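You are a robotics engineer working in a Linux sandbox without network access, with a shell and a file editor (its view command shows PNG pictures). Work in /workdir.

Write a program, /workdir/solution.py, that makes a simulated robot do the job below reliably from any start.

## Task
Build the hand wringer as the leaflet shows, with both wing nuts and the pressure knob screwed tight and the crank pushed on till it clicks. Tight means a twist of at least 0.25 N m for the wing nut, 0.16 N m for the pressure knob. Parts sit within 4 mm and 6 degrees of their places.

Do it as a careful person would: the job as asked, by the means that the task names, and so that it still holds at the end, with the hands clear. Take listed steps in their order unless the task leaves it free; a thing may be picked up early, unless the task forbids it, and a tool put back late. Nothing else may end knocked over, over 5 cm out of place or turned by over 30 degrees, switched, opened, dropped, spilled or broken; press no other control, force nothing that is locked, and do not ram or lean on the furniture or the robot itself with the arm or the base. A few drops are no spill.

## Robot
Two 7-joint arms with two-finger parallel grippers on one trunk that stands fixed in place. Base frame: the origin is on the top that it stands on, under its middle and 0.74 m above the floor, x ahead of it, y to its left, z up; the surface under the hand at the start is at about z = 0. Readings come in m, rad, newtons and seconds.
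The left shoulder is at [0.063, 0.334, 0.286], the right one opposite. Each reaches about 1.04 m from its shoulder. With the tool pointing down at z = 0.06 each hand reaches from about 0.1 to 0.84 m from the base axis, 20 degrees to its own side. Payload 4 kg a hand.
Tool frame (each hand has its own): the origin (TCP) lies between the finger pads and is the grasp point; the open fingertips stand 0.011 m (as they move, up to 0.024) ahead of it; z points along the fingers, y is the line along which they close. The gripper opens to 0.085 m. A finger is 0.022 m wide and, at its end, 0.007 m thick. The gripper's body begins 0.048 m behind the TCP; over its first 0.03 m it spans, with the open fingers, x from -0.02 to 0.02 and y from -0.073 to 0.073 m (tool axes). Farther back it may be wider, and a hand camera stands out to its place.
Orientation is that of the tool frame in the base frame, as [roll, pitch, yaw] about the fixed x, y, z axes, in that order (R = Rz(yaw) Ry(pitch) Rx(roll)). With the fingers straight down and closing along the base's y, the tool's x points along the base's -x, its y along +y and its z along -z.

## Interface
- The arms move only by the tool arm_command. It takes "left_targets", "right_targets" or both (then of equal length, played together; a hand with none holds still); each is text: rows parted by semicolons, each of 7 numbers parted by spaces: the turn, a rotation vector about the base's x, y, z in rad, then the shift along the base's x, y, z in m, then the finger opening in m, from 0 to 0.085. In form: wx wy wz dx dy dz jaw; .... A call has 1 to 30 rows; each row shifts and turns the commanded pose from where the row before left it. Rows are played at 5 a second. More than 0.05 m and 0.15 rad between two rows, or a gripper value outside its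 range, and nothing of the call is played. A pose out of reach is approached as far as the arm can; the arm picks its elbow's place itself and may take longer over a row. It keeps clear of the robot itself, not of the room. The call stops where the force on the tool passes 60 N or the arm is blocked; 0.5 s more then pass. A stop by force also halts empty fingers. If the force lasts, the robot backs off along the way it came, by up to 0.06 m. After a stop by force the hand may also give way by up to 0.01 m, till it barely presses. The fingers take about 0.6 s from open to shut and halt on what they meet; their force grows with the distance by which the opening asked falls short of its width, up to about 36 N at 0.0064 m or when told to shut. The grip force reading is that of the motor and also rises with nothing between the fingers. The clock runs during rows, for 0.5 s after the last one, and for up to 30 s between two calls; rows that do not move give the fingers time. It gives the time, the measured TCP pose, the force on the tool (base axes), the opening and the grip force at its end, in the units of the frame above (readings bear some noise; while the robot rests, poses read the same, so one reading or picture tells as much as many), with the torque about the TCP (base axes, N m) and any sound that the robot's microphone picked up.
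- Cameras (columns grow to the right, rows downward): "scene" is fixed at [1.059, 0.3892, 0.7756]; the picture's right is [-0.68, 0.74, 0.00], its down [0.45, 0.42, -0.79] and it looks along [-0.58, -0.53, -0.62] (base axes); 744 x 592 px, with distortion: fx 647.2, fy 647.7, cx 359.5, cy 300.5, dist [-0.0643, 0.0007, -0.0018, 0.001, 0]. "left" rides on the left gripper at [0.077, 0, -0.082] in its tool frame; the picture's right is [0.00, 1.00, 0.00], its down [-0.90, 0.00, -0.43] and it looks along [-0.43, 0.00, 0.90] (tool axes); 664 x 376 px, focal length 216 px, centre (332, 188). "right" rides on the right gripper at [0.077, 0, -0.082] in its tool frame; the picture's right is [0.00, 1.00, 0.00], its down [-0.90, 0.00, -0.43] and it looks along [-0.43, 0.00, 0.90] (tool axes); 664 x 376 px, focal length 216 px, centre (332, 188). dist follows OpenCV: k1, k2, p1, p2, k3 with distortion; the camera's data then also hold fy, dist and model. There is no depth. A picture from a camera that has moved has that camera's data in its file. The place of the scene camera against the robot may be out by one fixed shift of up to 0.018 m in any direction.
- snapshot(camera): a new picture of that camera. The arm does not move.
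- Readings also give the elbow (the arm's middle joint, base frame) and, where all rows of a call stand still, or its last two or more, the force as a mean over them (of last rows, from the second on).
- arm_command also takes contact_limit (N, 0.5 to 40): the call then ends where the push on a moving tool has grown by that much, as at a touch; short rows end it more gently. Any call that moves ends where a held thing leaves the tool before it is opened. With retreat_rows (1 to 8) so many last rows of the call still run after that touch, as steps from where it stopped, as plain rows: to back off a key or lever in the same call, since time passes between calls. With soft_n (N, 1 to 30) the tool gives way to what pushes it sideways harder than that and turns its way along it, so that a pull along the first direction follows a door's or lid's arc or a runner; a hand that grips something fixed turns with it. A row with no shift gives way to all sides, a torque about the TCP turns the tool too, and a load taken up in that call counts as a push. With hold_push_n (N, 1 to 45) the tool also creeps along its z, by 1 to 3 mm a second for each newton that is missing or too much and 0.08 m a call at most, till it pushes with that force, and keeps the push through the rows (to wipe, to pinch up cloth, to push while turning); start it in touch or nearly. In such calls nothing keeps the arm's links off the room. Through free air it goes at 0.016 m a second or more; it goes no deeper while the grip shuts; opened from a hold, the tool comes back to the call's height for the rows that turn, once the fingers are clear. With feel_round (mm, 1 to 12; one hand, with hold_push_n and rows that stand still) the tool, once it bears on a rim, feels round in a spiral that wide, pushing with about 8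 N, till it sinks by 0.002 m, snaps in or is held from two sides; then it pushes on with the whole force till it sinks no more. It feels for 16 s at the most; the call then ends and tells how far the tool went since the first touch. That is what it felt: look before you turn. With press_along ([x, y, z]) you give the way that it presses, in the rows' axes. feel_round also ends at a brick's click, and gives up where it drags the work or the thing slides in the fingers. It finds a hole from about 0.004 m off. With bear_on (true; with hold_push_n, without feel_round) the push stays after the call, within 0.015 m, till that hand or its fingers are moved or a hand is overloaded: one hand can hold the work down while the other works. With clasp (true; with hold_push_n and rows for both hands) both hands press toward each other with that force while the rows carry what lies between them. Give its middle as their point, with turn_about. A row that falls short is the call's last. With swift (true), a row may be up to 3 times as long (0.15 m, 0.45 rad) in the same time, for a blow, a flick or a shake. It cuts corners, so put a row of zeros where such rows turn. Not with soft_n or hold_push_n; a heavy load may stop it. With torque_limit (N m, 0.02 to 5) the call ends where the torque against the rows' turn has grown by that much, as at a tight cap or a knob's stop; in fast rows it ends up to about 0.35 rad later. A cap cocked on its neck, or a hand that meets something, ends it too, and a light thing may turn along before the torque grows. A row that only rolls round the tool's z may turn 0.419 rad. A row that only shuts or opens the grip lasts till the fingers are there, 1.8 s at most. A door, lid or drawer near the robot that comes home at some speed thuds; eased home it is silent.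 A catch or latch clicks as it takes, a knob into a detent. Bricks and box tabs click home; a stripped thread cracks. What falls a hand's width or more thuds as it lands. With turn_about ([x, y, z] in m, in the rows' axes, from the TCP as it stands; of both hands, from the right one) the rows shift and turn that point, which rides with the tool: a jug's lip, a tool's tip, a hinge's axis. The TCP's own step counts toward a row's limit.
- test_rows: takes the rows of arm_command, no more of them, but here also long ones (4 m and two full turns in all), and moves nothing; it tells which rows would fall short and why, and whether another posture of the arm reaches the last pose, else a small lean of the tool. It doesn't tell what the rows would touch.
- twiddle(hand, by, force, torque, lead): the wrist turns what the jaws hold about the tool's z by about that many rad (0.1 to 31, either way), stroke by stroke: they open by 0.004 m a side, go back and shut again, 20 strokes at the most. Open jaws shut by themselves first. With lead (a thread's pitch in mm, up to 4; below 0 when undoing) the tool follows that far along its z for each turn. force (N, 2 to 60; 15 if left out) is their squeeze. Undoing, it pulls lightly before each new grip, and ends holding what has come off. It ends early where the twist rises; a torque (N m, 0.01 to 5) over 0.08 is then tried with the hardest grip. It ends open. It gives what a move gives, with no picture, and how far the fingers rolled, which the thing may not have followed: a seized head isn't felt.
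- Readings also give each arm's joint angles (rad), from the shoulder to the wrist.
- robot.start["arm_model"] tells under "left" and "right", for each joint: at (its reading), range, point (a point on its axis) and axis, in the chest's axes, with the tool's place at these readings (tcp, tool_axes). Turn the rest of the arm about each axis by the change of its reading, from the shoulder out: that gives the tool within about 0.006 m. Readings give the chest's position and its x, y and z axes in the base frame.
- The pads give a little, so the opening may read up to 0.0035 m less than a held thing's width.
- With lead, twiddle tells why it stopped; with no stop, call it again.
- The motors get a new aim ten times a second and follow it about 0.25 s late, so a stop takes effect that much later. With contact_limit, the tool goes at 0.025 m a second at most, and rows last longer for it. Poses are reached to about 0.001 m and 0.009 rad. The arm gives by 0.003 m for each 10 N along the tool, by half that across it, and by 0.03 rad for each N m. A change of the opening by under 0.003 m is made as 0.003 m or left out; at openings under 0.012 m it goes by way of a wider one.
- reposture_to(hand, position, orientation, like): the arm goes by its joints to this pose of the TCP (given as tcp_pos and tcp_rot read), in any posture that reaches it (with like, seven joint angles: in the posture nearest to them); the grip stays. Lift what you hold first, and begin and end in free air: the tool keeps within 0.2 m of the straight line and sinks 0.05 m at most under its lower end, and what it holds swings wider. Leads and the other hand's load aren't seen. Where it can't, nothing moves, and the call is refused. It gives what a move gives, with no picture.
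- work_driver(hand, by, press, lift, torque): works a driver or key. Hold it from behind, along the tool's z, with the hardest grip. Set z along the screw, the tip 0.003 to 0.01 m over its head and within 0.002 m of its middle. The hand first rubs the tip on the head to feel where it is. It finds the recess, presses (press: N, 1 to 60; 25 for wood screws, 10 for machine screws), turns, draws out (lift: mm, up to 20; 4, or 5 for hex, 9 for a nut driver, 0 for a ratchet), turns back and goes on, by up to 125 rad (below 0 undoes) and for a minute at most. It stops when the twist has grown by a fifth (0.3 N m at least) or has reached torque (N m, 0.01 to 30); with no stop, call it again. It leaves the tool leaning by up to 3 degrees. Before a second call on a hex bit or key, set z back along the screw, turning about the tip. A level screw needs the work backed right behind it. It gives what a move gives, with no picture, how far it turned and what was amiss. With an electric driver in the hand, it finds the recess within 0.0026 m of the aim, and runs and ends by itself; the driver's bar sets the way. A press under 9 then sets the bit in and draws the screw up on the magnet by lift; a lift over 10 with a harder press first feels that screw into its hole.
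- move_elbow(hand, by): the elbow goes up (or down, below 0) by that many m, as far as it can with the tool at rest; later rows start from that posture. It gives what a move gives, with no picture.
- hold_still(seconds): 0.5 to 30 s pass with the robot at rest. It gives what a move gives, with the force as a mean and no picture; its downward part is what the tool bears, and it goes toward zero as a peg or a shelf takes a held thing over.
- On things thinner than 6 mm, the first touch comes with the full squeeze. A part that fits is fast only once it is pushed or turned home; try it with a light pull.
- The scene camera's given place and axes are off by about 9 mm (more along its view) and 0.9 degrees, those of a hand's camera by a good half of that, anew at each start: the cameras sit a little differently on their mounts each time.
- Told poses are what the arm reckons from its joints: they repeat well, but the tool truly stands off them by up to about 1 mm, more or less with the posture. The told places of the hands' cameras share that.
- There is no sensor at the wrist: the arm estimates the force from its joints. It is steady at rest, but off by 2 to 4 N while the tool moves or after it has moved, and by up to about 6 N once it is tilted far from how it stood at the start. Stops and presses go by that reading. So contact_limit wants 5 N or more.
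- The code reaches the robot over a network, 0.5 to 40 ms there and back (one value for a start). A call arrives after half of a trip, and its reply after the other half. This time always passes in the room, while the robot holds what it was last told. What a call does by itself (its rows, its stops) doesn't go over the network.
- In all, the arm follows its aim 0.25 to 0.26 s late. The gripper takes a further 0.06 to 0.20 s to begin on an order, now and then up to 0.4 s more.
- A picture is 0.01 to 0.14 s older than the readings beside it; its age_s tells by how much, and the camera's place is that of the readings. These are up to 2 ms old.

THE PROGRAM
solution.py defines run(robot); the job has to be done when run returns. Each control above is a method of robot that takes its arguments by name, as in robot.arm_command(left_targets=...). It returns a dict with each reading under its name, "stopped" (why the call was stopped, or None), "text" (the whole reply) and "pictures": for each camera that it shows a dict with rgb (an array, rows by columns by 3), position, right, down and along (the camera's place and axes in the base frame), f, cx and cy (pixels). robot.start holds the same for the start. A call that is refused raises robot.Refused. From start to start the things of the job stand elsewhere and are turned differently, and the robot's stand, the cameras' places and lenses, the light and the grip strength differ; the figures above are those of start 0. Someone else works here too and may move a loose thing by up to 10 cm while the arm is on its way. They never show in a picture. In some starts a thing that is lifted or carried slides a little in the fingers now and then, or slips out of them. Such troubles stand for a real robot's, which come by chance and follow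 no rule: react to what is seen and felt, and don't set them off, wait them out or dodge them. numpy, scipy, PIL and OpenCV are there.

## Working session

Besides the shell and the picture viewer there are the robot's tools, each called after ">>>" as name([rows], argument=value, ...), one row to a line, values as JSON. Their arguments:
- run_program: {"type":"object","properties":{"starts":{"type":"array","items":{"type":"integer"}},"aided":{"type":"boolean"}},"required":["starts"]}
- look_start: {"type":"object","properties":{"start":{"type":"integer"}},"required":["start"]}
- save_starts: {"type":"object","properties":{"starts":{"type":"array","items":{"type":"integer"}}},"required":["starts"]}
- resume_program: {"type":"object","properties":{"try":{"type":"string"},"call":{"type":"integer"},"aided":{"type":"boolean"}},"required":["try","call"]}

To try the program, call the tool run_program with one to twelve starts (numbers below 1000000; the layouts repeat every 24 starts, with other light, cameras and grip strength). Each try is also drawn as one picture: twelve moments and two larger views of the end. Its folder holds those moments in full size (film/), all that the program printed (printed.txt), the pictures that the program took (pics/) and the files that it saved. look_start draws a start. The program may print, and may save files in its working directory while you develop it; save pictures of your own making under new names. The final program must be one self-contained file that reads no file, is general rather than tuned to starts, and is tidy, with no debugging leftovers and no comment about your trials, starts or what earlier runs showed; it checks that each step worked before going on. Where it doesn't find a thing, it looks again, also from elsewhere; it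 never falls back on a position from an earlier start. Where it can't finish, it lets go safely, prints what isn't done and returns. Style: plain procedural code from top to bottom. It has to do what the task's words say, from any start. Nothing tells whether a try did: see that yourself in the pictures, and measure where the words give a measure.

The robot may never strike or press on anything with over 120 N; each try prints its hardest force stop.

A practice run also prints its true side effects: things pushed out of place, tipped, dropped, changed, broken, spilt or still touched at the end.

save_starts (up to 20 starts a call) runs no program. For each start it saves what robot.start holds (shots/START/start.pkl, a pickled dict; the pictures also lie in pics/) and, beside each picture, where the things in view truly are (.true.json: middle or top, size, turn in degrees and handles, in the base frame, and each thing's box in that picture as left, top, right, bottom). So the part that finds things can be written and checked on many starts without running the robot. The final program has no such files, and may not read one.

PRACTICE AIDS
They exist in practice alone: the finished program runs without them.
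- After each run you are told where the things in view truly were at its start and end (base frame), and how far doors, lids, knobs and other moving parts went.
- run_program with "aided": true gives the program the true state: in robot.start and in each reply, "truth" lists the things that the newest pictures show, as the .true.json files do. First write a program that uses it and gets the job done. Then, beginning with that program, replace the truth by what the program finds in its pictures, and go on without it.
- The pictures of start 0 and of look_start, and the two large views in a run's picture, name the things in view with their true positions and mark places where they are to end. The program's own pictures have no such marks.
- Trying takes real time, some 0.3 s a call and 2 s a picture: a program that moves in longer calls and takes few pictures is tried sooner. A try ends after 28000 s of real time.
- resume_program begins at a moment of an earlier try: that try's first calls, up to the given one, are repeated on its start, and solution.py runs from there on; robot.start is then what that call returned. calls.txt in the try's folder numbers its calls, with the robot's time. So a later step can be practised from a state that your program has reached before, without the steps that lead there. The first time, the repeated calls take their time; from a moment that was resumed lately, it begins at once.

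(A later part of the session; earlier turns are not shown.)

```bash
cd /workdir; ./build.sh; cat src/e_plan.py src/y_run.py
```

```text
2323 solution.py


# ---------------------------------------------------------------- choosing grips

def fan(centre, closing, width, pointing, angles, bites, cost=0.0, use="", gaps=(7, 3.5)):
    """Grips that close on centre along one line, the fingers pointing as given and turned about it by the angles.

    A bite is how far the fingertips reach past centre, a gap how far each pad stands off before it closes.
    """
    grips = []
    for degrees, bite, gap, side in itertools.product(angles, bites, gaps, (1, -1)):
        z, y = apply(turn(closing, degrees), pointing), side * closing
        place = np.array(centre) * MM + z * (bite * MM - fingertip(width * MM))
        grips.append({"at": pose(place, np.array([np.cross(y, z), y, z]).T), "width": width * MM, "use": use,
                      "opening": (width + 2 * gap) * MM, "cost": cost + 0.3 * bites.index(bite) + 0.8 * gaps.index(gap)})
    return grips


def along_fans(offsets, height, width, bite, balance=0, use=""):
    """Grips across a long part, best near its point of balance."""
    return [grip for y in offsets for grip in fan((0, y, height), X, width, -Z, (0, -15, 15, -30, 30, -45, 45), (bite,),
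                                                  abs(y - balance) / 40, use)]


@functools.cache
def grips_of(kind):
    around = range(0, 360, 45)
    if "bearing" in kind:
        grips = [grip for x in (0, 6, -6) for grip in fan((x, 0, 13), Y, 29.6, -Z, (*around, 20, -20), (1, 5), abs(x) / 60)]
        grips += [grip for y in (9, -9) for grip in fan((0, y, 13), X, 37, -Z, around, (3,), 1.5, "carry")]
    elif "roller" in kind:
        grips = along_fans((0, 14, -14, 25, -25), 0, 40, 7, 8 * (kind == "lower roller"))
        grips += along_fans((50, -50), 0, 40, 7, use="carry")
    elif kind == "drip pan":
        grips = along_fans((14, -14, 25, -25, 55, -55), 15, 57.6, 6) + along_fans((82, -82), 15, 57.6, 6, use="carry")
    elif kind == "leaf spring":
        grips = along_fans((0, 20, -20), 17, 24, 8) + along_fans((50, -50, 75, -75), 10, 24, 7, use="carry")
    elif kind == "top bar":
        grips = along_fans((0, 30, -30), 6, 56, 4) + along_fans((55, -55, 80, -80), 6, 56, 4, use="carry")
    elif kind == "feed board":
        grips = along_fans((0, 50, -50, 80, -80, 105, -105), 5.3, 44, 3.5, use="carry")
        grips += [grip for y in (0, 35, -35, 65, -65)
                  for grip in fan((11, y, 5.35), Z, 10.7, -X, (0, 30, -30, 45, -45, 60, -60, 70, -70), (11,), gaps=(7,))]
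    elif kind == "washer":
        grips = fan((0, 0, 1.25), Y, 22.2, -Z, (0,), (4.5,)) + fan((0, 0, 1.25), Y, 22.2, -Z, (0,), (0.8,), 5)
    elif kind == "wing nut":
        grips = fan((0, 0, 6), Y, 18, -Z, (0,), (3,), use="screw") + fan((0, 0, 6), Y, 18, -Z, around[1:], (3,), 0.5)
        grips += fan((0, 0, 16.5), X, 37.5, -Z, around, (4,), 1) + fan((0, 0, 15), X, 38, -Z, (60, -60), (1,), 1)
    elif kind == "pressure knob":
        grips = fan((0, 0, 42), Y, 34, -Z, (0,), (9,), use="screw")
        grips += fan((0, 0, 42), Y, 34, -Z, (*around[1:], 58, -58, 72, -72), (5,), 0.5)
        grips += fan((0, 0, 12), Y, 8, -Z, (135, -135, 120, -120), (4,), 1, "carry")
    else:
        grips = fan((0, 20.3, 0), Z, 25, X, around, (7,)) + fan((0, 22, 0), Z, 25, X, (-18, -30, 198, 210), (7,), 0.2)
        grips += fan((0, 12, 0), X, 25, -Z, (*around, -25, -65), (6,))
        grips += [grip for closing, pointing in ((Z, X), (X, Z))
                  for grip in fan((0, 40, -55), closing, 19, pointing, around, (5,), 2, "carry")]
    return [grip for grip in grips if all(clearance(hand_model(opening), grip["at"], SHAPES[kind], np.eye(4), 0.002) > room
                                          for opening, room in ((grip["width"] + 0.003, 0.0003), (grip["opening"], 0.0015)))]


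def rough_grips(thing):
    """Grips from all sides on a small part as it lies; it may turn in them, so they only serve to shift it."""
    shape, to_own = SHAPES[thing["kind"]], inv(thing["at"])
    points, grips = apply(thing["at"], shape["at"]), []
    centres = [middle_of(thing)] + [apply(thing["at"], piece.mean(0)) for piece in shape["corners"] if thing["kind"] == "crank"]
    for centre, yaw in itertools.product(centres, range(0, 180, 15)):
        axes = pose(centre) @ turn(Z, yaw)
        x, y, z = apply(inv(axes), points).T
        y, z = y[np.abs(x) < 0.013], z[np.abs(x) < 0.013]
        if shape["radius"] < 0.06 and len(y) and np.ptp(y) < 0.066:
            middle = apply(to_own @ axes, (0, (y.min() + y.max()) / 2, (z.min() + z.max()) / 2)) / MM
            grips += fan(middle, (to_own @ axes)[:3, 1], np.ptp(y) / MM, -to_own[:3, 2], (0, 20, -20, 40, -40, 60, -60),
                         (3,), np.ptp(y) / 0.03, "rough", (6, 3.5))
    return grips


@functools.cache
def likenesses(kind):
    """The turns after which a part looks the same."""
    count = {"washer": 12, "pressure knob": 12, "lower roller": 1, "crank": 1}.get(kind, 2)
    rolls = sorted(range(-150, 181, 30), key=abs) if "roller" in kind else [0]
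    return [turn(Y, roll) @ turn(Z, 360 * i / count) for roll in rolls for i in range(count)]


def place_at(T, rise=0.04, way=Z, short=0.0, use=None, others=None, on=()):
    """A place for a part: its pose, the way out of it and how far, how far short of it the part may be let go, the
    grips that may be used, other poses that will do (each with its cost), and the things to measure against."""
    return {"poses": others or [(0.0, T)], "at": T, "rise": rise, "way": way, "short": short, "use": use, "on": on}


def fits(grip, T, place, things):
    """What it costs to hold a part at T with this grip, and how far short of T the hand has to stop; None if it can't."""
    hand, opened = T @ grip["at"], hand_model(grip["opening"])
    tilt = between(hand[:3, 2], -Z)
    if tilt > 92 or lowest(hand_model(grip["width"]), hand) < 0.0003 or lowest(opened, hand) < 0.0003:
        return None
    for short in np.arange(0, place["short"] + 1e-6, 0.002):
        end = pose(short * place["way"]) @ hand
        if not is_clear(opened, end, 0.0012, things):
            continue
        path = line(end, pose(place["rise"] * place["way"]) @ hand, 0.025) + line(end, end @ shift(z=-0.06), 0.025)
        if not all(is_clear(opened, B, 0.0012, things) for B in path):
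            return None
        tight = sum(not is_clear(opened, end, margin, things) for margin in (0.003, 0.006))
        return (tilt / 40) ** 2 + 0.5 * tight + 50 * short, short
    return None


def easiest(hand, q, strain):
    """What the easiest of these postures costs in which the links have room, and its joint angles."""
    best = (np.inf, None)
    for i in strain.argsort()[:12]:
        if 0.4 * strain[i] < best[0]:
            room = link_room(hand, q[i])
            cost = 0.4 * strain[i] + 0.5 * max(0, 0.7 - q[i, 3]) + 60 * max(0, 0.025 - room)
            best = (cost, q[i]) if room > 0 and cost < best[0] else best
    return best


def stances(kind, place, things, hands=HANDS, grips=None):
    """For each hand and grip, the cheapest way to hold a part at this place: {(hand, grip's id): stance}."""
    found = {}
    for grip in grips_of(kind) if grips is None else grips:
        if place["use"] is not None and grip["use"] != place["use"]:
            continue
        turns = [np.eye(4)] if grip["use"] == "rough" else likenesses(kind)
        for (extra, base), likeness in itertools.product(place["poses"], turns):
            T = base @ likeness
            end = T @ grip["at"]
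            if end[2, 2] > 0.04:
                continue
            room = False
            for hand in hands:
                best = found.get((hand, id(grip)), {"cost": np.inf})["cost"]
                if best < extra + (between(end[:3, 2], -Z) / 40) ** 2:
                    continue
                q, strain = postures(hand, end)
                ends = (end @ shift(z=-0.06), pose(place["rise"] * place["way"]) @ end)
                if not len(q) or not all(len(postures(hand, B)[0]) for B in ends):
                    continue
                room = fits(grip, T, place, things) if room is False else room
                effort, joints = easiest(hand, q, strain) if room else (None, None)
                if joints is not None:
                    cost = extra + room[0] + effort + 1.5 * sum(
                        one == hand and angle(B, end) < 25 and distance(B, end) < 0.03 for one, B in STATE["mishaps"])
                    if cost < best:
                        found[hand, id(grip)] = {"hand": hand, "grip": grip, "at": T, "cost": cost, "short": room[1],
                                                 "joints": joints, "place": place}
    return found


def shun(stance):
    """Makes stances like this one dearer, so that the next attempt differs."""
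    STATE["mishaps"].append((stance["hand"], stance["at"] @ stance["grip"]["at"]))


def cheapest_pair(starts, ends):
    """The cheapest grip that serves at both ends of a move, as (cost, stance at the start, stance at the end)."""
    pairs = [(starts[key]["cost"] + ends[key]["cost"] + ends[key]["grip"]["cost"] + 0.7 * (key[0] == "left"),
              starts[key], ends[key]) for key in starts if key in ends]
    return min(pairs, key=lambda pair: pair[0], default=None)


def on_top(points):
    """Which of the points are surely over the top, and not at the robot's feet."""
    feet = [thing["at"][:2, 3] for thing in all_of("column", "mast")]
    return (((points[:, :2] @ STATE["top"][:, :2].T + STATE["top"][:, 2]).max(1) < 0)
            & (cdist(points[:, :2], feet).min(1) > 0.13))


def free_places(thing, lying, away=False):
    """Poses with room on the top for a part that lies as in one of these: the handiest first, or those out of the way."""
    shape, things = SHAPES[thing["kind"]], loose_things([thing])
    spots = np.array(list(itertools.product(np.arange(0, 0.8, 0.02), np.arange(-0.9, 0.9, 0.02), [0])))
    spots = spots[on_top(spots)]
    to_frame, to_thing, *to_arms = cdist([all_of("frame")[0]["at"][:3, 3], middle_of(thing),
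                                          *(STATE[hand]["shoulder"] * (1, 1, 0) for hand in HANDS)], spots)
    cost = to_thing + 1.5 * to_frame + 5 * (0.3 - np.min(to_arms, 0)).clip(0) + 10 * away * (0.35 - to_frame).clip(0)
    for other in things:
        low, high = SHAPES[other["kind"]]["points"].min(0), SHAPES[other["kind"]]["points"].max(0)
        local = apply(inv(other["at"]), spots + 0.01 * Z)
        room = np.linalg.norm(local - local.clip(low, high), axis=1) - 0.03 * (high[2] > 0.1)
        cost += 30 * (min(shape["radius"], 0.05) + 0.04 - room).clip(0)
    for _ in range(10):
        spot = spots[cost.argmin()]
        cost[np.linalg.norm(spots - spot, axis=1) < 0.07] = np.inf
        for T, yaw in itertools.product(lying, (0, 45, -45, 90, -90, 135, -135, 180)):
            T = turn(Z, yaw) @ T
            T = pose(spot - apply(T, shape["middle"]) * (1, 1, 0) - lowest(shape, T) * Z) @ T
            if on_top(apply(T, shape["points"])).all() and is_clear(shape, T, 0.015, things):
                yield T


def grips_in(found):
    return list({id(stance["grip"]): stance["grip"] for stance in found.values()}.values())


def serves(kind, T, grips):
    """Whether one of these grips clears the top when the part lies on it as in T."""
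    T = shift(z=-lowest(SHAPES[kind], T)) @ T
    return any((T @ likeness @ grip["at"])[2, 2] < -0.45 and fits(grip, T @ likeness, place_at(T), [])
               for grip, likeness in itertools.product(grips, likenesses(kind)))


def plan_stopover(thing, starts, lying, grips, ends=None, passed=False, away=False):
    """A move to a free place on the top, where the part lies in one of these ways and can be taken with one of these
    grips, and brought to one of the ends if there are any; on the way it may be passed to the other hand."""
    kind, things, found = thing["kind"], loose_things([thing]), []
    for T in free_places(thing, [T for T in lying if not grips or serves(kind, T, grips)], away) if starts else ():
        place = place_at(T, short=0.004)
        here = stances(kind, place, things, HANDS, grips if passed else grips_in(starts))
        move = plan_handover(thing, starts, here) if passed else cheapest_pair(starts, here)
        then = move and (stances(kind, place, things, HANDS, grips) if grips else here)
        after = then and cheapest_pair(then, ends or then)
        if after:
            found.append((move[0] + after[0], *move[1:]))
        if len(found) > 3 or passed and here:
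            break
    return min(found, key=lambda move: move[0], default=None)


def meeting(thing, first, give, last, take):
    """The easiest pose in the air at which two hands hold a part with these grips, and their postures; or None."""
    options, things = [], loose_things([thing])
    bodies = [(hand_model(first["grip"]["opening"]), give), (hand_model(last["grip"]["opening"]), take),
              (SHAPES[thing["kind"]], np.eye(4))]
    for down, x, y, yaw in itertools.product((give[:3, 2], unit(give[:3, 2] + take[:3, 2] + 0.01 * give[:3, 0])),
                                             (0.3, 0.4, 0.5), (-0.15, 0, 0.15), range(0, 360, 30)):
        T = shift(x, y, 0.26) @ turn(Z, yaw) @ turn_onto(down, -Z)
        ways = [postures(stance["hand"], T @ grip @ shift(z=-back))
                for back in (0, 0.075) for stance, grip in ((first, give), (last, take))]
        if all(len(q) for q, _ in ways):
            options.append((sum(strain.min() for _, strain in ways) + 3 * (not on_top(T[None, :3, 3])[0]), T,
                            *(q[strain.argmin()] for q, strain in ways[:2])))
    for _, T, a, b in sorted(options, key=lambda option: option[0]):
        if (link_room(first["hand"], a, b) > 0 and link_room(last["hand"], b, a) > 0
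                and all(is_clear(shape, T @ offset, 0.04, things) for shape, offset in bodies)):
            return T, a, b
    return None


def plan_handover(thing, starts, ends):
    """A move on which one hand takes a part from the other: (cost, first stance, giving, taking, last stance)."""
    options = [(first["cost"] + first["grip"]["cost"] + last["cost"] + last["grip"]["cost"], first, last, likeness)
               for first, last in itertools.product(starts.values(), ends.values()) if first["hand"] != last["hand"]
               for likeness in likenesses(thing["kind"])[:14]]
    meetings, room = 0, min(0.012, SHAPES[thing["kind"]]["radius"] / 5)
    for cost, first, last, likeness in sorted(options, key=lambda option: option[0]):
        give, take = likeness @ first["grip"]["at"], last["grip"]["at"]
        giver, taker = hand_model(first["grip"]["opening"]), hand_model(last["grip"]["opening"])
        if distance(give, take) < 0.045 or distance(give @ shift(z=-0.12), take @ shift(z=-0.12)) < 0.15 or any(
                clearance(giver, give @ shift(z=-a), taker, take @ shift(z=-b), room) < room
                for a, b in ((0, 0), (0, 0.03), (0, 0.07), (0.03, 0), (0.07, 0))):
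            continue
        found, meetings = meeting(thing, first, give, last, take), meetings + 1
        if found:
            T, a, b = found
            return cost, first, {**first, "at": T @ likeness, "joints": a}, {**last, "at": T, "joints": b}, last
        if meetings > 30:
            break
    return None


def place_of(thing):
    return thing.get("place") or place_at(thing["at"])


def moves(thing, starts, ends):
    """Plans for a part's next move, the most direct first; None stands for each that can't be made."""
    kind = thing["kind"]
    if starts and ends:
        least = min(stance["cost"] for stance in ends.values())
        handy = {key: stance for key, stance in ends.items() if stance["cost"] < least + 5}
        yield cheapest_pair(starts, handy)
        if kind == "feed board" or "roller" in kind:
            yield plan_handover(thing, starts, handy)
        rests = [resting(kind, down, (0, 0, 0), 0) for down, _ in RESTS[kind]]
        onward = [T for T in rests if serves(kind, T, grips_in(handy))]
        rests = [T for T in rests if serves(kind, T, grips_in(starts))]
        yield plan_stopover(thing, starts, rests, grips_in(handy), handy)
        yield cheapest_pair(starts, ends)
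        bridges = [grip for grip in grips_of(kind) if any(serves(kind, T, [grip]) for T in onward)]
        yield bridges and plan_stopover(thing, starts, rests, bridges)
        yield plan_stopover(thing, starts, onward, bridges, passed=True)
    yield plan_stopover(thing, starts, [thing["at"]], [], away=not ends)
    rough = stances(kind, place_of(thing), loose_things([thing]), HANDS, rough_grips(thing))
    yield plan_stopover(thing, rough, [thing["at"]], [], away=not ends)


def plan_move(thing, goal):
    """The stances of a part's next move, toward its goal or else out of the way; None if there is no such move."""
    kind, things = thing["kind"], loose_things([thing])
    ends = stances(kind, goal, things) if goal else {}
    if goal and not ends:
        return None
    starts = stances(kind, place_of(thing), things)
    log("plan", kind, len(starts), len(ends))  # DEV
    return next((move[1:] for move in moves(thing, starts, ends) if move), None)


STEPS = [("drip pan", 0), ("lower bearing", -1), ("lower bearing", 1), ("lower roller", 0), ("upper roller", 0),
         ("upper bearing", -1), ("upper bearing", 1), ("leaf spring", 0), ("top bar", 0), ("washer", -1), ("washer", 1),
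         ("wing nut", -1), ("wing nut", 1), ("pressure knob", 0), ("feed board", 0), ("crank", 0)]
# Each kind's seat in the frame (x, y, z), the height from which it goes down, and how far it may slide by itself.
SEATS = {"drip pan": (0, 0, 15.1, 173, 0), "lower bearing": (0, 112.1, 55.6, 173, 40), "lower roller": (0, 0, 77.3, 182, 0),
         "upper roller": (0, 0, 117.2, 182, 0), "upper bearing": (0, 112.1, 111.8, 173, 24),
         "leaf spring": (0, 0, 137.8, 173, 0), "top bar": (0, 0, 164.7, 201, 0), "washer": (-19, 112, 176.7, 202, 8),
         "wing nut": (-19, 112, 179.2, 202, 0), "pressure knob": (0, 0, 161, 193, 0), "feed board": (56, 0, 80.7, 104, 0),
         "crank": None}
# How far above its seat a nut or knob may first meet its thread, and the twist up to which it is turned.
THREADS = {"wing nut": (0.0105, 0.55), "pressure knob": (0.012, 0.45)}


def goal_of(kind, side):
    """The place of a part in the wringer."""
    frame = all_of("frame")[0]
    if kind == "crank":
        roller = all_of("lower roller")[0]
        T = pose(apply(roller["at"], (0, 0.148, 0)), frame["at"][:3, :3])
        return place_at(T, 0.025, T[:3, 1], use="", on=[frame, roller],
                        others=[(0.5 * bool(a) + abs(a) / 90, T @ turn(Y, a)) for a in (0, 30, -30, 45, -45, 65, -65, 90, -90)])
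    x, y, z, top, short = np.array(SEATS[kind]) * MM
    T = frame["at"] @ shift(x * (side or 1), y * side, z)
    use = "screw" if kind in ("wing nut", "pressure knob") else ""
    on = [frame] + [bar for bar in all_of("top bar") if bar.get("fitted")]
    if kind == "pressure knob":
        T = T @ pose(apply(inv(frame["at"]), on[1]["at"][:3, 3]) * (1, 1, 0))
    return place_at(T, top - z, short=short, use=use, on=on)


def fit(kind, side):
    """Does one step of the leaflet."""
    thing = next(thing for thing in all_of(kind) if not thing.get("fitted"))
    bring(thing, goal_of(kind, side))
    thing["fitted"] = True
    if not thing.get("fast", True):
        raise RuntimeError(f"the {kind} didn't become tight")
    if kind == "crank":
        hang_down(thing)


def run(robot):
    STATE.clear()
    STATE.update(robot=robot, reading=robot.start, things=[{"kind": "mast", "at": np.eye(4)}], mishaps=[], floor=0.265)
    for hand in HANDS:
        if RESUME: break  # DEV
        set_up_arm(hand)
    undone = list(STEPS)
    try:
        if not resume(robot): map_the_top()  # DEV
        # FINAL map_the_top()
        for step in STEPS:
            if dev_step(step, undone): continue  # DEV
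            fit(*step)
            undone.remove(step)
    except (RuntimeError, robot.Refused) as trouble:
        print(f"Stopped: {trouble}. Not done: {', '.join(kind for kind, _ in undone)}.")
    for hand in HANDS:
        try:
            put_aside(hand)
            park(hand)
        except (RuntimeError, robot.Refused) as trouble:
            print(f"The {hand} hand isn't clear: {trouble}.")
    if not undone:
        print("The wringer is built.")
    checkpoint(16)  # DEV
```

```bash
cd /workdir; cat src/d_tumble.py; sed -n '/^def refind/,$p' src/d_survey.py | head -60; cat src/z_dev.py | cut -c1-220
```

```text
# ---------------------------------------------------------------- finding a part that lies anyhow

def expected_view(picture, things):
    """The depth and the colour that each pixel would have if there were only the hands, these things and the top."""
    size = picture["rgb"].shape[:2]
    rays = np.dstack([*np.indices(size)[::-1], np.ones(size)]) @ np.linalg.inv(picture["lens"]).T
    depths, colours = np.full(size, 9, np.float32), np.full(size, "wood", "U8")
    for shape, T in picture["hands"] + models(things):
        C = inv(T) @ camera(picture)
        for faces, corners, colour in zip(shape["planes"], shape["corners"], shape["colours"]):
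            covered, points = np.zeros(size, np.uint8), apply(inv(C), corners)
            if points[:, 2].max() > 0.01:
                fill(covered, pixels(picture, points), 1)
            where = np.nonzero(covered)
            rate = rays[where] @ (faces[:, :3] @ C[:3, :3]).T
            depth = np.where(rate < 0, (faces[:, :3] @ C[:3, 3] + faces[:, 3]) / -rate.clip(None, -1e-9), 0).max(1)
            nearer = depth < depths[where]
            where = where[0][nearer], where[1][nearer]
            depths[where], colours[where] = depth[nearer], colour
    return depths, colours


def evidence(kind, picture, things):
    """For each pixel, the depth of what is known there, and how much its tone speaks for each piece of a part."""
    depths, colours = expected_view(picture, things)
    odds = colour_odds(picture["tones"])
    theirs = sum(odds[colour] * (cv2.dilate(np.float32(colours == colour), np.ones((3, 3)))
                                 + 0.1 * (colour not in SHAPES[kind]["colours"])) for colour in odds)
    ours = np.array([odds[colour] for colour in SHAPES[kind]["colours"]])
    gains = (ours - theirs) / (ours + theirs + 1) * (colours != "paper")
    return depths, np.pad((gains + gains.max(0))[:, 1:-1, 1:-1] / 2, ((0, 0), (1, 1), (1, 1)))


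def gains_at(picture, depths, gains, points, pieces):
    """The evidence at points, given in the camera's frame, for these pieces; it is nil where they would be hidden."""
    spots = np.rint(pixels(picture, points)).astype(int)
    index = np.ravel_multi_index((spots[..., 1], spots[..., 0]), depths.shape, "clip")
    return gains.take(index + pieces * depths.size) * (points[..., 2] < depths.take(index) + 0.002)


@functools.cache
def skin(kind):
    """Points spread evenly over a part's surface, about its middle; their outward directions and their pieces; many
    directions, and which of the points show from each of them."""
    shape, chance = SHAPES[kind], np.random.default_rng(0)
    hulls = [ConvexHull(corners) for corners in shape["corners"]]
    triangles = np.vstack([hull.points[hull.simplices] for hull in hulls])
    areas = np.linalg.norm(np.cross(*(triangles[:, k] - triangles[:, 0] for k in (1, 2))), axis=1)
    picks = chance.choice(len(areas), 3000, p=areas / areas.sum())
    points = np.einsum("nk,nkj->nj", chance.dirichlet((1, 1, 1), len(picks)), triangles[picks])
    normals = np.vstack([hull.equations[:, :3] for hull in hulls])[picks]
    pieces = np.repeat(np.arange(len(hulls)), [len(hull.simplices) for hull in hulls])[picks]
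    gaps, kept = np.array([depth_in(shape, point[None], 0.1) for point in points + 0.0002 * normals]) * 1e6, []
    for _ in range(240):
        kept.append(gaps.argmax())
        gaps = np.minimum(gaps, np.linalg.norm(points - points[kept[-1]], axis=1))
    sides = unit(chance.normal(size=(600, 3)))
    shows = np.array([~hidden(shape, points[kept], shape["middle"] + 0.4 * side) for side in sides])
    return points[kept] - shape["middle"], normals[kept], pieces[kept], sides, shows


def covered(kind, views, turns, middles, count=240):
    """The evidence that a part would cover at each of these poses, and how much of it would show."""
    points, normals, pieces, sides, shows = skin(kind)
    gained, shown = 0, 0
    for picture, C, depths, gains in views:
        axes, places = (C[:3, :3] @ turns.as_matrix()).transpose(0, 2, 1), apply(C, middles)
        local = points[:count] @ axes + places[:, None]
        area = (-np.einsum("ijk,ijk->ij", local, normals[:count] @ axes)).clip(0) / local[..., 2].clip(0.1) ** 3
        area *= shows[(np.einsum("ijk,ik->ij", axes, places) @ sides.T).argmin(1), :count]
        gain = gains_at(picture, depths, gains, local, pieces[:count])
        gained, shown = gained + np.mean(area * gain, 1), shown + np.mean(area * (gain != 0), 1)
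    return gained, shown


def likely_poses(kind, views, middle, reach):
    """A few different poses within reach of middle at which a part covers the most evidence, the best first."""
    shape, points, chance = SHAPES[kind], skin(kind)[0], np.random.default_rng(0)
    levers = np.linalg.norm(np.cross(points[:, None], np.eye(3)), axis=2).max(0)
    spots = chance.uniform((-reach, -reach, 0), (reach, reach, 0.22), (int(4e6 * reach), 3)) + middle * (1, 1, 0)
    spots = spots[(spots[:, :2] @ STATE["top"][:, :2].T + STATE["top"][:, 2]).max(1) < 0.15]
    merits = np.max([sum(gains_at(picture, depths, gains, apply(C, spots), piece) for picture, C, depths, gains in views)
                     for piece in np.unique(shape["colours"], return_index=True)[1]], 0)
    turns = Rotation.from_quat(chance.normal(size=(12000, 4)))
    middles = chance.choice(spots[merits >= merits.max() - 0.5 * abs(merits.max())], len(turns))
    middles -= turns.apply(chance.choice(points, len(turns)))
    for count, step in zip(np.geomspace(800, 60, 30).astype(int), np.geomspace(0.008, 0.0007, 30)):
        scores = covered(kind, views, turns, middles, min(24000 // count, 240))[0].reshape(8, -1)
        best = scores.argmax(0) * scores.shape[1] + np.arange(scores.shape[1])
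        best = np.tile(best[scores.max(0).argsort()[::-1][:count]], 8)
        noise = chance.normal(0, step, (len(best), 6)) * (np.arange(len(best)) >= count)[:, None]
        turns, middles = turns[best] * Rotation.from_rotvec(noise[:, 3:] / levers), middles[best] + 0.6 * noise[:, :3]
    poses = []
    for place, axes in zip(middles[:count], turns.as_matrix()):
        T = pose(place, axes) @ pose(-shape["middle"])
        if len(poses) < 8 and all(np.abs(apply(T - other @ likeness, shape["box"])).max() > 0.006
                                  for other in poses for likeness in likenesses(kind)):
            poses.append(T)
    return poses + [T @ about(shape["middle"] + points.mean(0), turn(axis, 180)) for T in poses[:2] for axis in (X, Y, Z)]


def way_out(thing):
    """The place of a part that lies among other things, with a straight way on which it comes free of them."""
    shape, things, axes = SHAPES[thing["kind"]], loose_things([thing]), all_of("frame")[0]["at"][:3, :3]
    for way in unit(np.array([Z, Z + X, Z - X, Z + Y, Z - Y, Z + 4 * X, Z - 4 * X]) @ axes.T):
        for rise in np.arange(0.01, 0.2, 0.01):
            T = pose(rise * way) @ thing["at"]
            if not is_clear(shape, T, -0.002, things):
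                break
            if rise > 0.035 and is_clear(shape, T, 0.008, things):
                return place_at(thing["at"], rise, way)
    return place_at(thing["at"])


def locate(thing, pictures, reach):
    """Seeks a part within reach of where it was, lying flat or on or against other things; tells whether it was found."""
    kind, shape, things, before = thing["kind"], SHAPES[thing["kind"]], loose_things([thing]), dict(thing)
    flat = refind(thing, pictures, reach)
    if flat and thing["score"] > 0.95 * min(thing["usual"], 1.8):
        return True
    views = [(picture, inv(camera(picture)), *evidence(kind, picture, things)) for picture in pictures]
    spread = np.array([0.003] * 3 + [min(0.003 / shape["radius"], 0.15)] * 3)
    fits = [fit_pose(kind, thing["at"], pictures, things, spread / 20, (2, 1.5))] if flat else []
    fits += [fit_pose(kind, T, pictures, things, spread, (4, 3, 2, 2, 1.5))
             for T in [thing["at"]] + likely_poses(kind, views, middle_of(before), reach)]
    poses, merits = (np.array(values) for values in zip(*fits))
    gained, shown = covered(kind, views, Rotation.from_matrix(poses[:, :3, :3]), poses[:, :3] @ np.r_[shape["middle"], 1])
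    merits += gained / (shown[gained.argmax()] + 1e-9) * (kind != "feed board")
    merits += 0.06 * (poses[:, 2, 2] * before["at"][2, 2] - 1) * (shape["radius"] > 0.06 and "roller" not in kind)
    merits -= [0.15 * (lowest(shape, T) < -0.003 or not is_clear(shape, T, -0.003, things)
                       or lowest(shape, T) > 0.005 and is_clear(shape, T, 0.005, things)) for T in poses]
    merits[0] += 0.12 * flat
    for i in merits.argsort()[::-1][:5]: log("    tumbled", i, apply(poses[i], shape["middle"]), poses[i][2, :3], "%.0f" % heading_of(poses[i][:3, 0]), "share %.2f cover %.2f merit %.2f" % (fits[i][1], gained[i] / shown[gained.argmax()], merits[i]))  # DEV
    log("located", kind, "flat", flat, "best", merits.argmax(), "%.2f" % merits.max(), "first %.2f" % merits[0])  # DEV
    if merits.max() < (0.35 if kind == "feed board" else 0.6) or flat and merits.argmax() == 0:
        return flat
    thing.update(at=poses[merits.argmax()], lost=False)
    thing["place"] = way_out(thing)
    return True
def refind(thing, pictures, reach, doubt=0.7):
    """Seeks a thing within reach of where it was, asking for this share of its usual score; tells whether it was found."""
    kind, blockers = thing["kind"], screens(thing)
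    places = [thing["at"]] if lowest(SHAPES[kind], thing["at"]) < 0.03 else []
    for T in sweep(kind, pictures, middle_of(thing), reach, blockers, 2):
        if not places or np.linalg.norm((apply(T, SHAPES[kind]["middle"]) - middle_of(thing))[:2]) > 0.008:
            places.append(T)
    found = [examine(kind, T, pictures, blockers) for T in places]
    found = [one for one in found if one["score"] > doubt * min(thing["usual"], 1.8)
             and not any(overlap(one, other) for other in blockers)]
    if found:
        best = max(found, key=lambda one: one["score"] - np.linalg.norm(middle_of(one) - middle_of(thing)))
        log("refound", kind, "%.2f" % best["score"], "moved", (middle_of(best) - middle_of(thing)) / MM, "%.1f" % angle(best["at"], thing["at"]), "low %.1f" % (lowest(SHAPES[kind], best["at"]) / MM))  # DEV
        thing.update(best, lost=False, place=None)
    return bool(found)


import pickle, time, os  # DEV
np.set_printoptions(precision=3, suppress=True, linewidth=220)  # DEV
LOG = []  # DEV
RESUME = None  # DEV
def log(*a):  # DEV
    if not LOG: LOG.append(open("log.txt", "w"))  # DEV
    LOG[0].write(" ".join(str(x) for x in a) + "\n"); LOG[0].flush()  # DEV
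def keep_picture(hand, shot, picture):  # DEV
    n = STATE["count"] = STATE.get("count", -1) + 1  # DEV
    picture["number"] = n  # DEV
    state = {"things": [dict(t) for t in STATE["things"]], "mount": STATE[hand]["mount"], "arms": {h: STATE[h] for h in HANDS}}  # DEV
    reading = {k: v for k, v in STATE["reading"].items() if k not in ("pictures", "text", "truth", "arm_model")}  # DEV
    shot = dict(shot); shot["rgb"] = cv2.imencode(".png", shot["rgb"])[1]  # DEV
    pickle.dump({"hand": hand, "shot": shot, "reading": reading, "state": state, "truth": STATE.get("truth")}, open("P%03d.pkl" % n, "wb"))  # DEV
    log("picture", n, hand, "cam-aim", (picture["tool"][:3, 3] - STATE[hand]["aim"][:3, 3]) / MM, "cam-tcp", (picture["tool"][:3, 3] - tool(hand)[:3, 3]) / MM)  # DEV
def keep_fit(pictures, thing, T):  # DEV
    shape, ims = SHAPES[thing["kind"]], []  # DEV
    for p in pictures:  # DEV
        C = camera(p); im = (255 * (p["rgb"][:, :, ::-1] / 255.) ** 0.75).astype(np.uint8)  # DEV
        U = pixels(p, apply(inv(C) @ T, shape["points"])); lo = np.maximum(U.min(0) - 25, 0).astype(int); hi = np.minimum(U.max(0) + 25, (664, 376)).astype(int)  # DEV
        if np.any(hi - lo < 5): continue  # DEV
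        s = int(np.clip(450 / (hi - lo).max(), 1, 5)); im = cv2.resize(im[lo[1]:hi[1], lo[0]:hi[0]], None, fx=s, fy=s, interpolation=cv2.INTER_CUBIC)  # DEV
        for a in pixels(p, apply(inv(C) @ T, shape["at"][visible_edges(p, shape, T, C, p["hands"] + models(near_things(thing, T)))])):  # DEV
            cv2.circle(im, tuple((((a - lo + .5) * s - .5) * 16).astype(int)), 10, (255, 0, 255), -1, cv2.LINE_AA, 4)  # DEV
        ims.append(im)  # DEV
    if ims: cv2.imwrite("F%03d.png" % STATE["count"], np.hstack([np.pad(i, ((0, max(len(j) for j in ims) - len(i)), (0, 4), (0, 0))) for i in ims]))  # DEV
    for t in STATE.get("truth") or []:  # DEV
        if t["name"].endswith(thing["kind"]) and np.linalg.norm(t["centre"] - apply(T, shape["middle"])) < 0.03:  # DEV
            log("  TRUTH", STATE["count"], "est-true", (apply(T, shape["middle"]) - t["centre"]) / MM, "yaw %.1f" % heading_of(T[:3, 0]), t.get("yaw"), "tilt", t.get("tilt"), "true in frame", apply(inv(all_of("frame")[0]
def checkpoint(step):  # DEV
    STATE["step"] = step; log("CHECKPOINT", step, "calls", STATE.get("calls"), "clock", STATE["reading"]["clock"], "cpu %.0f" % time.process_time())  # DEV
    pickle.dump({k: v for k, v in STATE.items() if k not in ("robot", "reading")}, open("S%02d.pkl" % step, "wb"))  # DEV
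def resume(robot):  # DEV
    if RESUME: STATE.update(pickle.loads(RESUME))  # DEV
    return bool(RESUME)  # DEV
def dev_step(step, undone):  # DEV
    number = STEPS.index(step)  # DEV
    if number >= max(STATE.get("step", 0), FIRST):  # DEV
        checkpoint(number); dev_plan_drop(number); STATE["began"] = STATE["reading"]["clock"]  # DEV
        try: fit(*step)  # DEV
        except RuntimeError as trouble:  # DEV
            log("FATAL", trouble)  # DEV
            if number in (1, 2, 3, 4, 8) or number < 9 and not DROPS: raise  # DEV
            print("FATAL", trouble); [put_aside(h) for h in HANDS]; return True  # DEV
    undone.remove(step)  # DEV
    return True  # DEV
FIRST = 0  # DEV
DROPS = False  # DEV
def dev_plan_drop(number):  # DEV
    if not DROPS: return  # DEV
    seed = STATE.setdefault("seed", int(STATE["robot"].start["pictures"]["scene"]["rgb"].sum()) if "scene" in STATE["robot"].start["pictures"] else 0)  # DEV
    first = (0, 0, 5, 7, 9)[seed % 5]; rng = np.random.default_rng([seed, number])  # DEV
    STATE["drop"] = [rng.uniform(1.5, 13), None] if first <= number < first + 8 and rng.random() < 0.55 else None  # DEV
def dev_drop(hand):  # DEV
    d = STATE.get("drop")  # DEV
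    if not d: return  # DEV
    d[1] = d[1] or STATE["reading"]["clock"]  # DEV
    if STATE["reading"]["clock"] - d[1] > d[0]:  # DEV
        STATE["drop"] = None; held = STATE[hand]["held"]  # DEV
        log("DROP", held["thing"]["kind"], "%.1f" % (STATE["reading"]["clock"] - d[1]), middle_of(held["thing"]), "in frame", apply(inv(all_of("frame")[0]["at"]), middle_of(held["thing"])))  # DEV
        for w in (min(0.085, held["width"] + 0.006), STATE[hand]["jaw"]): order("arm_command", **{hand + "_targets": "; ".join(["0 0 0 0 0 0 %.4f" % w] * 4)})  # DEV
```

```bash
cd /workdir; cat seg.sh; W=210 ./seg.sh 021_start73 15 . | grep -v '^picture\|^    fit' | head -50
```

```text
#!/bin/bash
# seg.sh run step [pattern]
awk -v s="$2" '/^CHECKPOINT/{p=($2==s)} p' runs/$1*/log.txt | grep -E "${3:-^PLAN|^DROP|^TROUBLE|^FATAL|^located|^refound|TRUTH|gripped|still|seated|^  left}" | cut -c1-${W:-170}
CHECKPOINT 15 calls 1163 clock 2793.1 cpu 500
plan crank 44 84
PLAN crank [('right', 0.2, 0.0), ('right', 1.7, 0.0)]  [ 0.951 -0.309  0.   ] [-16.237  27.276   0.   ] 
route left [array([ 0.394, -0.154,  0.132]), array([0.284, 0.534, 0.36 ])] [0.284 0.534 0.36 ]
1164 arm_command {} 2796.7 
    left off [-0.066  0.361 -0.402] 0.3 q [ 0.368  1.368 -0.169  1.082 -1.171  1.688  0.878] F [ 1.1  1.2 -0.3] T [ 0.1  -0.11 -0.25] w 24.7
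1165 reposture_to {'hand': 'left'} 2799.9 
    left off [-0.664 -0.122 -0.126] 0.1 q [-0.192  0.675 -0.084  1.384 -0.581  1.581  0.023] F [ 0.8 -0.7 -2.1] T [-0.08  0.17 -0.28] w 24.7
1166 reposture_to {'hand': 'left'} 2803.0 
    left off [-0.109  0.228 -0.178] 0.2 q [-0.663 -0.026  0.079  1.712  0.     1.454 -0.829] F [ 0.5  0.7 -0.8] T [-0.06 -0.03 -0.17] w 24.7
route right [array([ 0.36 , -0.24 ,  0.208]), array([0.461, 0.198, 0.127])] [0.461 0.198 0.127]
1167 reposture_to {'hand': 'right'} 2808.0 
    right off [0.34  0.372 0.242] 0.4 q [ 0.478  0.756 -0.225  1.237  0.148  1.401  1.304] F [2.6 0.9 0. ] T [ 0.1   0.01 -0.04] w 58.1
1168 reposture_to {'hand': 'right'} 2812.9 
    right off [ 0.269 -0.018 -0.094] 0.2 q [ 0.784  1.056 -0.438  0.766  0.386  1.381  2.782] F [3.  0.8 1.2] T [0.28 0.31 0.13] w 58.1
1169 snapshot {'camera': 'right'} None 
1170 arm_command {} 2813.9 
    right off [ 0.269 -0.018 -0.194] 0.2 q [ 0.784  1.056 -0.438  0.766  0.386  1.381  2.782] F [3.1 1.  1.2] T [0.25 0.32 0.13] w 39.1
route right [array([0.461, 0.199, 0.127]), array([0.45 , 0.203, 0.086])] [0.45  0.203 0.086]
1171 reposture_to {'hand': 'right'} 2819.3 
    right off [-0.386  0.112  0.103] 0.2 q [ 1.059  1.127 -0.023  0.714  0.302  1.403  1.164] F [0.7 0.9 2. ] T [0.17 0.6  0.12] w 39.1
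1172 snapshot {'camera': 'right'} None 
  sweep crank 1.20 [0.44  0.179 0.012]
  sweep crank 0.93 [0.48  0.141 0.012]
    judge crank [0.438 0.176 0.013] [-1.    -0.016  0.004] -30 score 1.28 share 0.30
    judge crank [0.44  0.181 0.012] [-0.999 -0.014 -0.043] -127 score 1.35 share 0.36
    judge crank [0.439 0.184 0.012] [ 1.     0.014 -0.024] -24 score 0.89 share 0.14
    judge crank [0.451 0.167 0.035] [0.007 1.    0.011] 109 score 0.99 share 0.27
    judge crank [0.48  0.142 0.013] [ 1.    -0.001  0.005] -113 score 1.11 share 0.26
    judge crank [0.488 0.146 0.012] [ 1.     0.005 -0.004] 120 score 0.91 share 0.19
    judge crank [0.469 0.151 0.034] [0.009 1.    0.003] 171 score 0.95 share 0.22
    judge crank [0.469 0.141 0.012] [-1.     0.006 -0.017] -75 score 0.89 share 0.20
route right [array([0.45 , 0.203, 0.086]), array([ 0.279, -0.535,  0.36 ])] [ 0.279 -0.535  0.36 ]
1173 reposture_to {'hand': 'right'} 2824.7 
    right off [-0.51  -0.525  0.421] 0.3 q [ 0.147  0.539 -0.01   1.225  0.147  1.426  0.178] F [-0.2  0.1  0.5] T [0.36 0.04 0.07] w 39.1
1174 reposture_to {'hand': 'right'} 2828.2 
    right off [-0.435 -0.105  0.107] 0.2 q [-0.593 -0.035  0.157  1.719  0.007  1.457 -0.824] F [0.8 0.4 0.7] T [0.2  0.21 0.23] w 39.1
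1175 arm_command {} 2829.9 
    left off [ 0.391  0.028 -0.278] 0.2 q [-0.661 -0.024  0.079  1.71   0.002  1.454 -0.829] F [ 0.5  0.7 -0.7] T [-0.08 -0.03 -0.19] w 85.2
route left [array([0.284, 0.534, 0.36 ]), array([0.522, 0.179, 0.181])] [0.522 0.179 0.181]
1176 reposture_to {'hand': 'left'} 2835.7 
    left off [ 0.237  0.439 -0.078] 0.2 q [-0.302  0.274 -0.15   1.621  0.105  1.257  0.911] F [-1.1 -0.1  1.1] T [-0.13 -0.19 -0.16] w 85.2
1177 reposture_to {'hand': 'left'} 2841.4 
    left off [-0.117 -0.689 -0.217] 0.2 q [ 0.087  0.569 -0.36   1.545  0.218  1.072  2.639] F [-1.1  1.2 -1.2] T [-0.08 -0.14 -0.04] w 85.2
1178 snapshot {'camera': 'left'} None 
route left [array([0.522, 0.179, 0.181]), array([0.354, 0.179, 0.181])] [0.354 0.179 0.181]
1179 reposture_to {'hand': 'left'} 2846.7 
    left off [-0.116 -0.207 -0.445] 0.1 q [ 0.274  0.405 -0.183  1.789  0.115  0.97   1.084] F [-1.   1.9  1. ] T [-0.33 -0.28 -0.18] w 85.2
1180 reposture_to {'hand': 'left'} 2851.9 
    left off [-0.009 -0.493  0.527] 0.1 q [ 0.485  0.222  0.017  2.058 -0.003  0.862 -0.464] F [ 0.5  0.9 -0.5] T [-0.02 -0.02 -0.23] w 85.2
```

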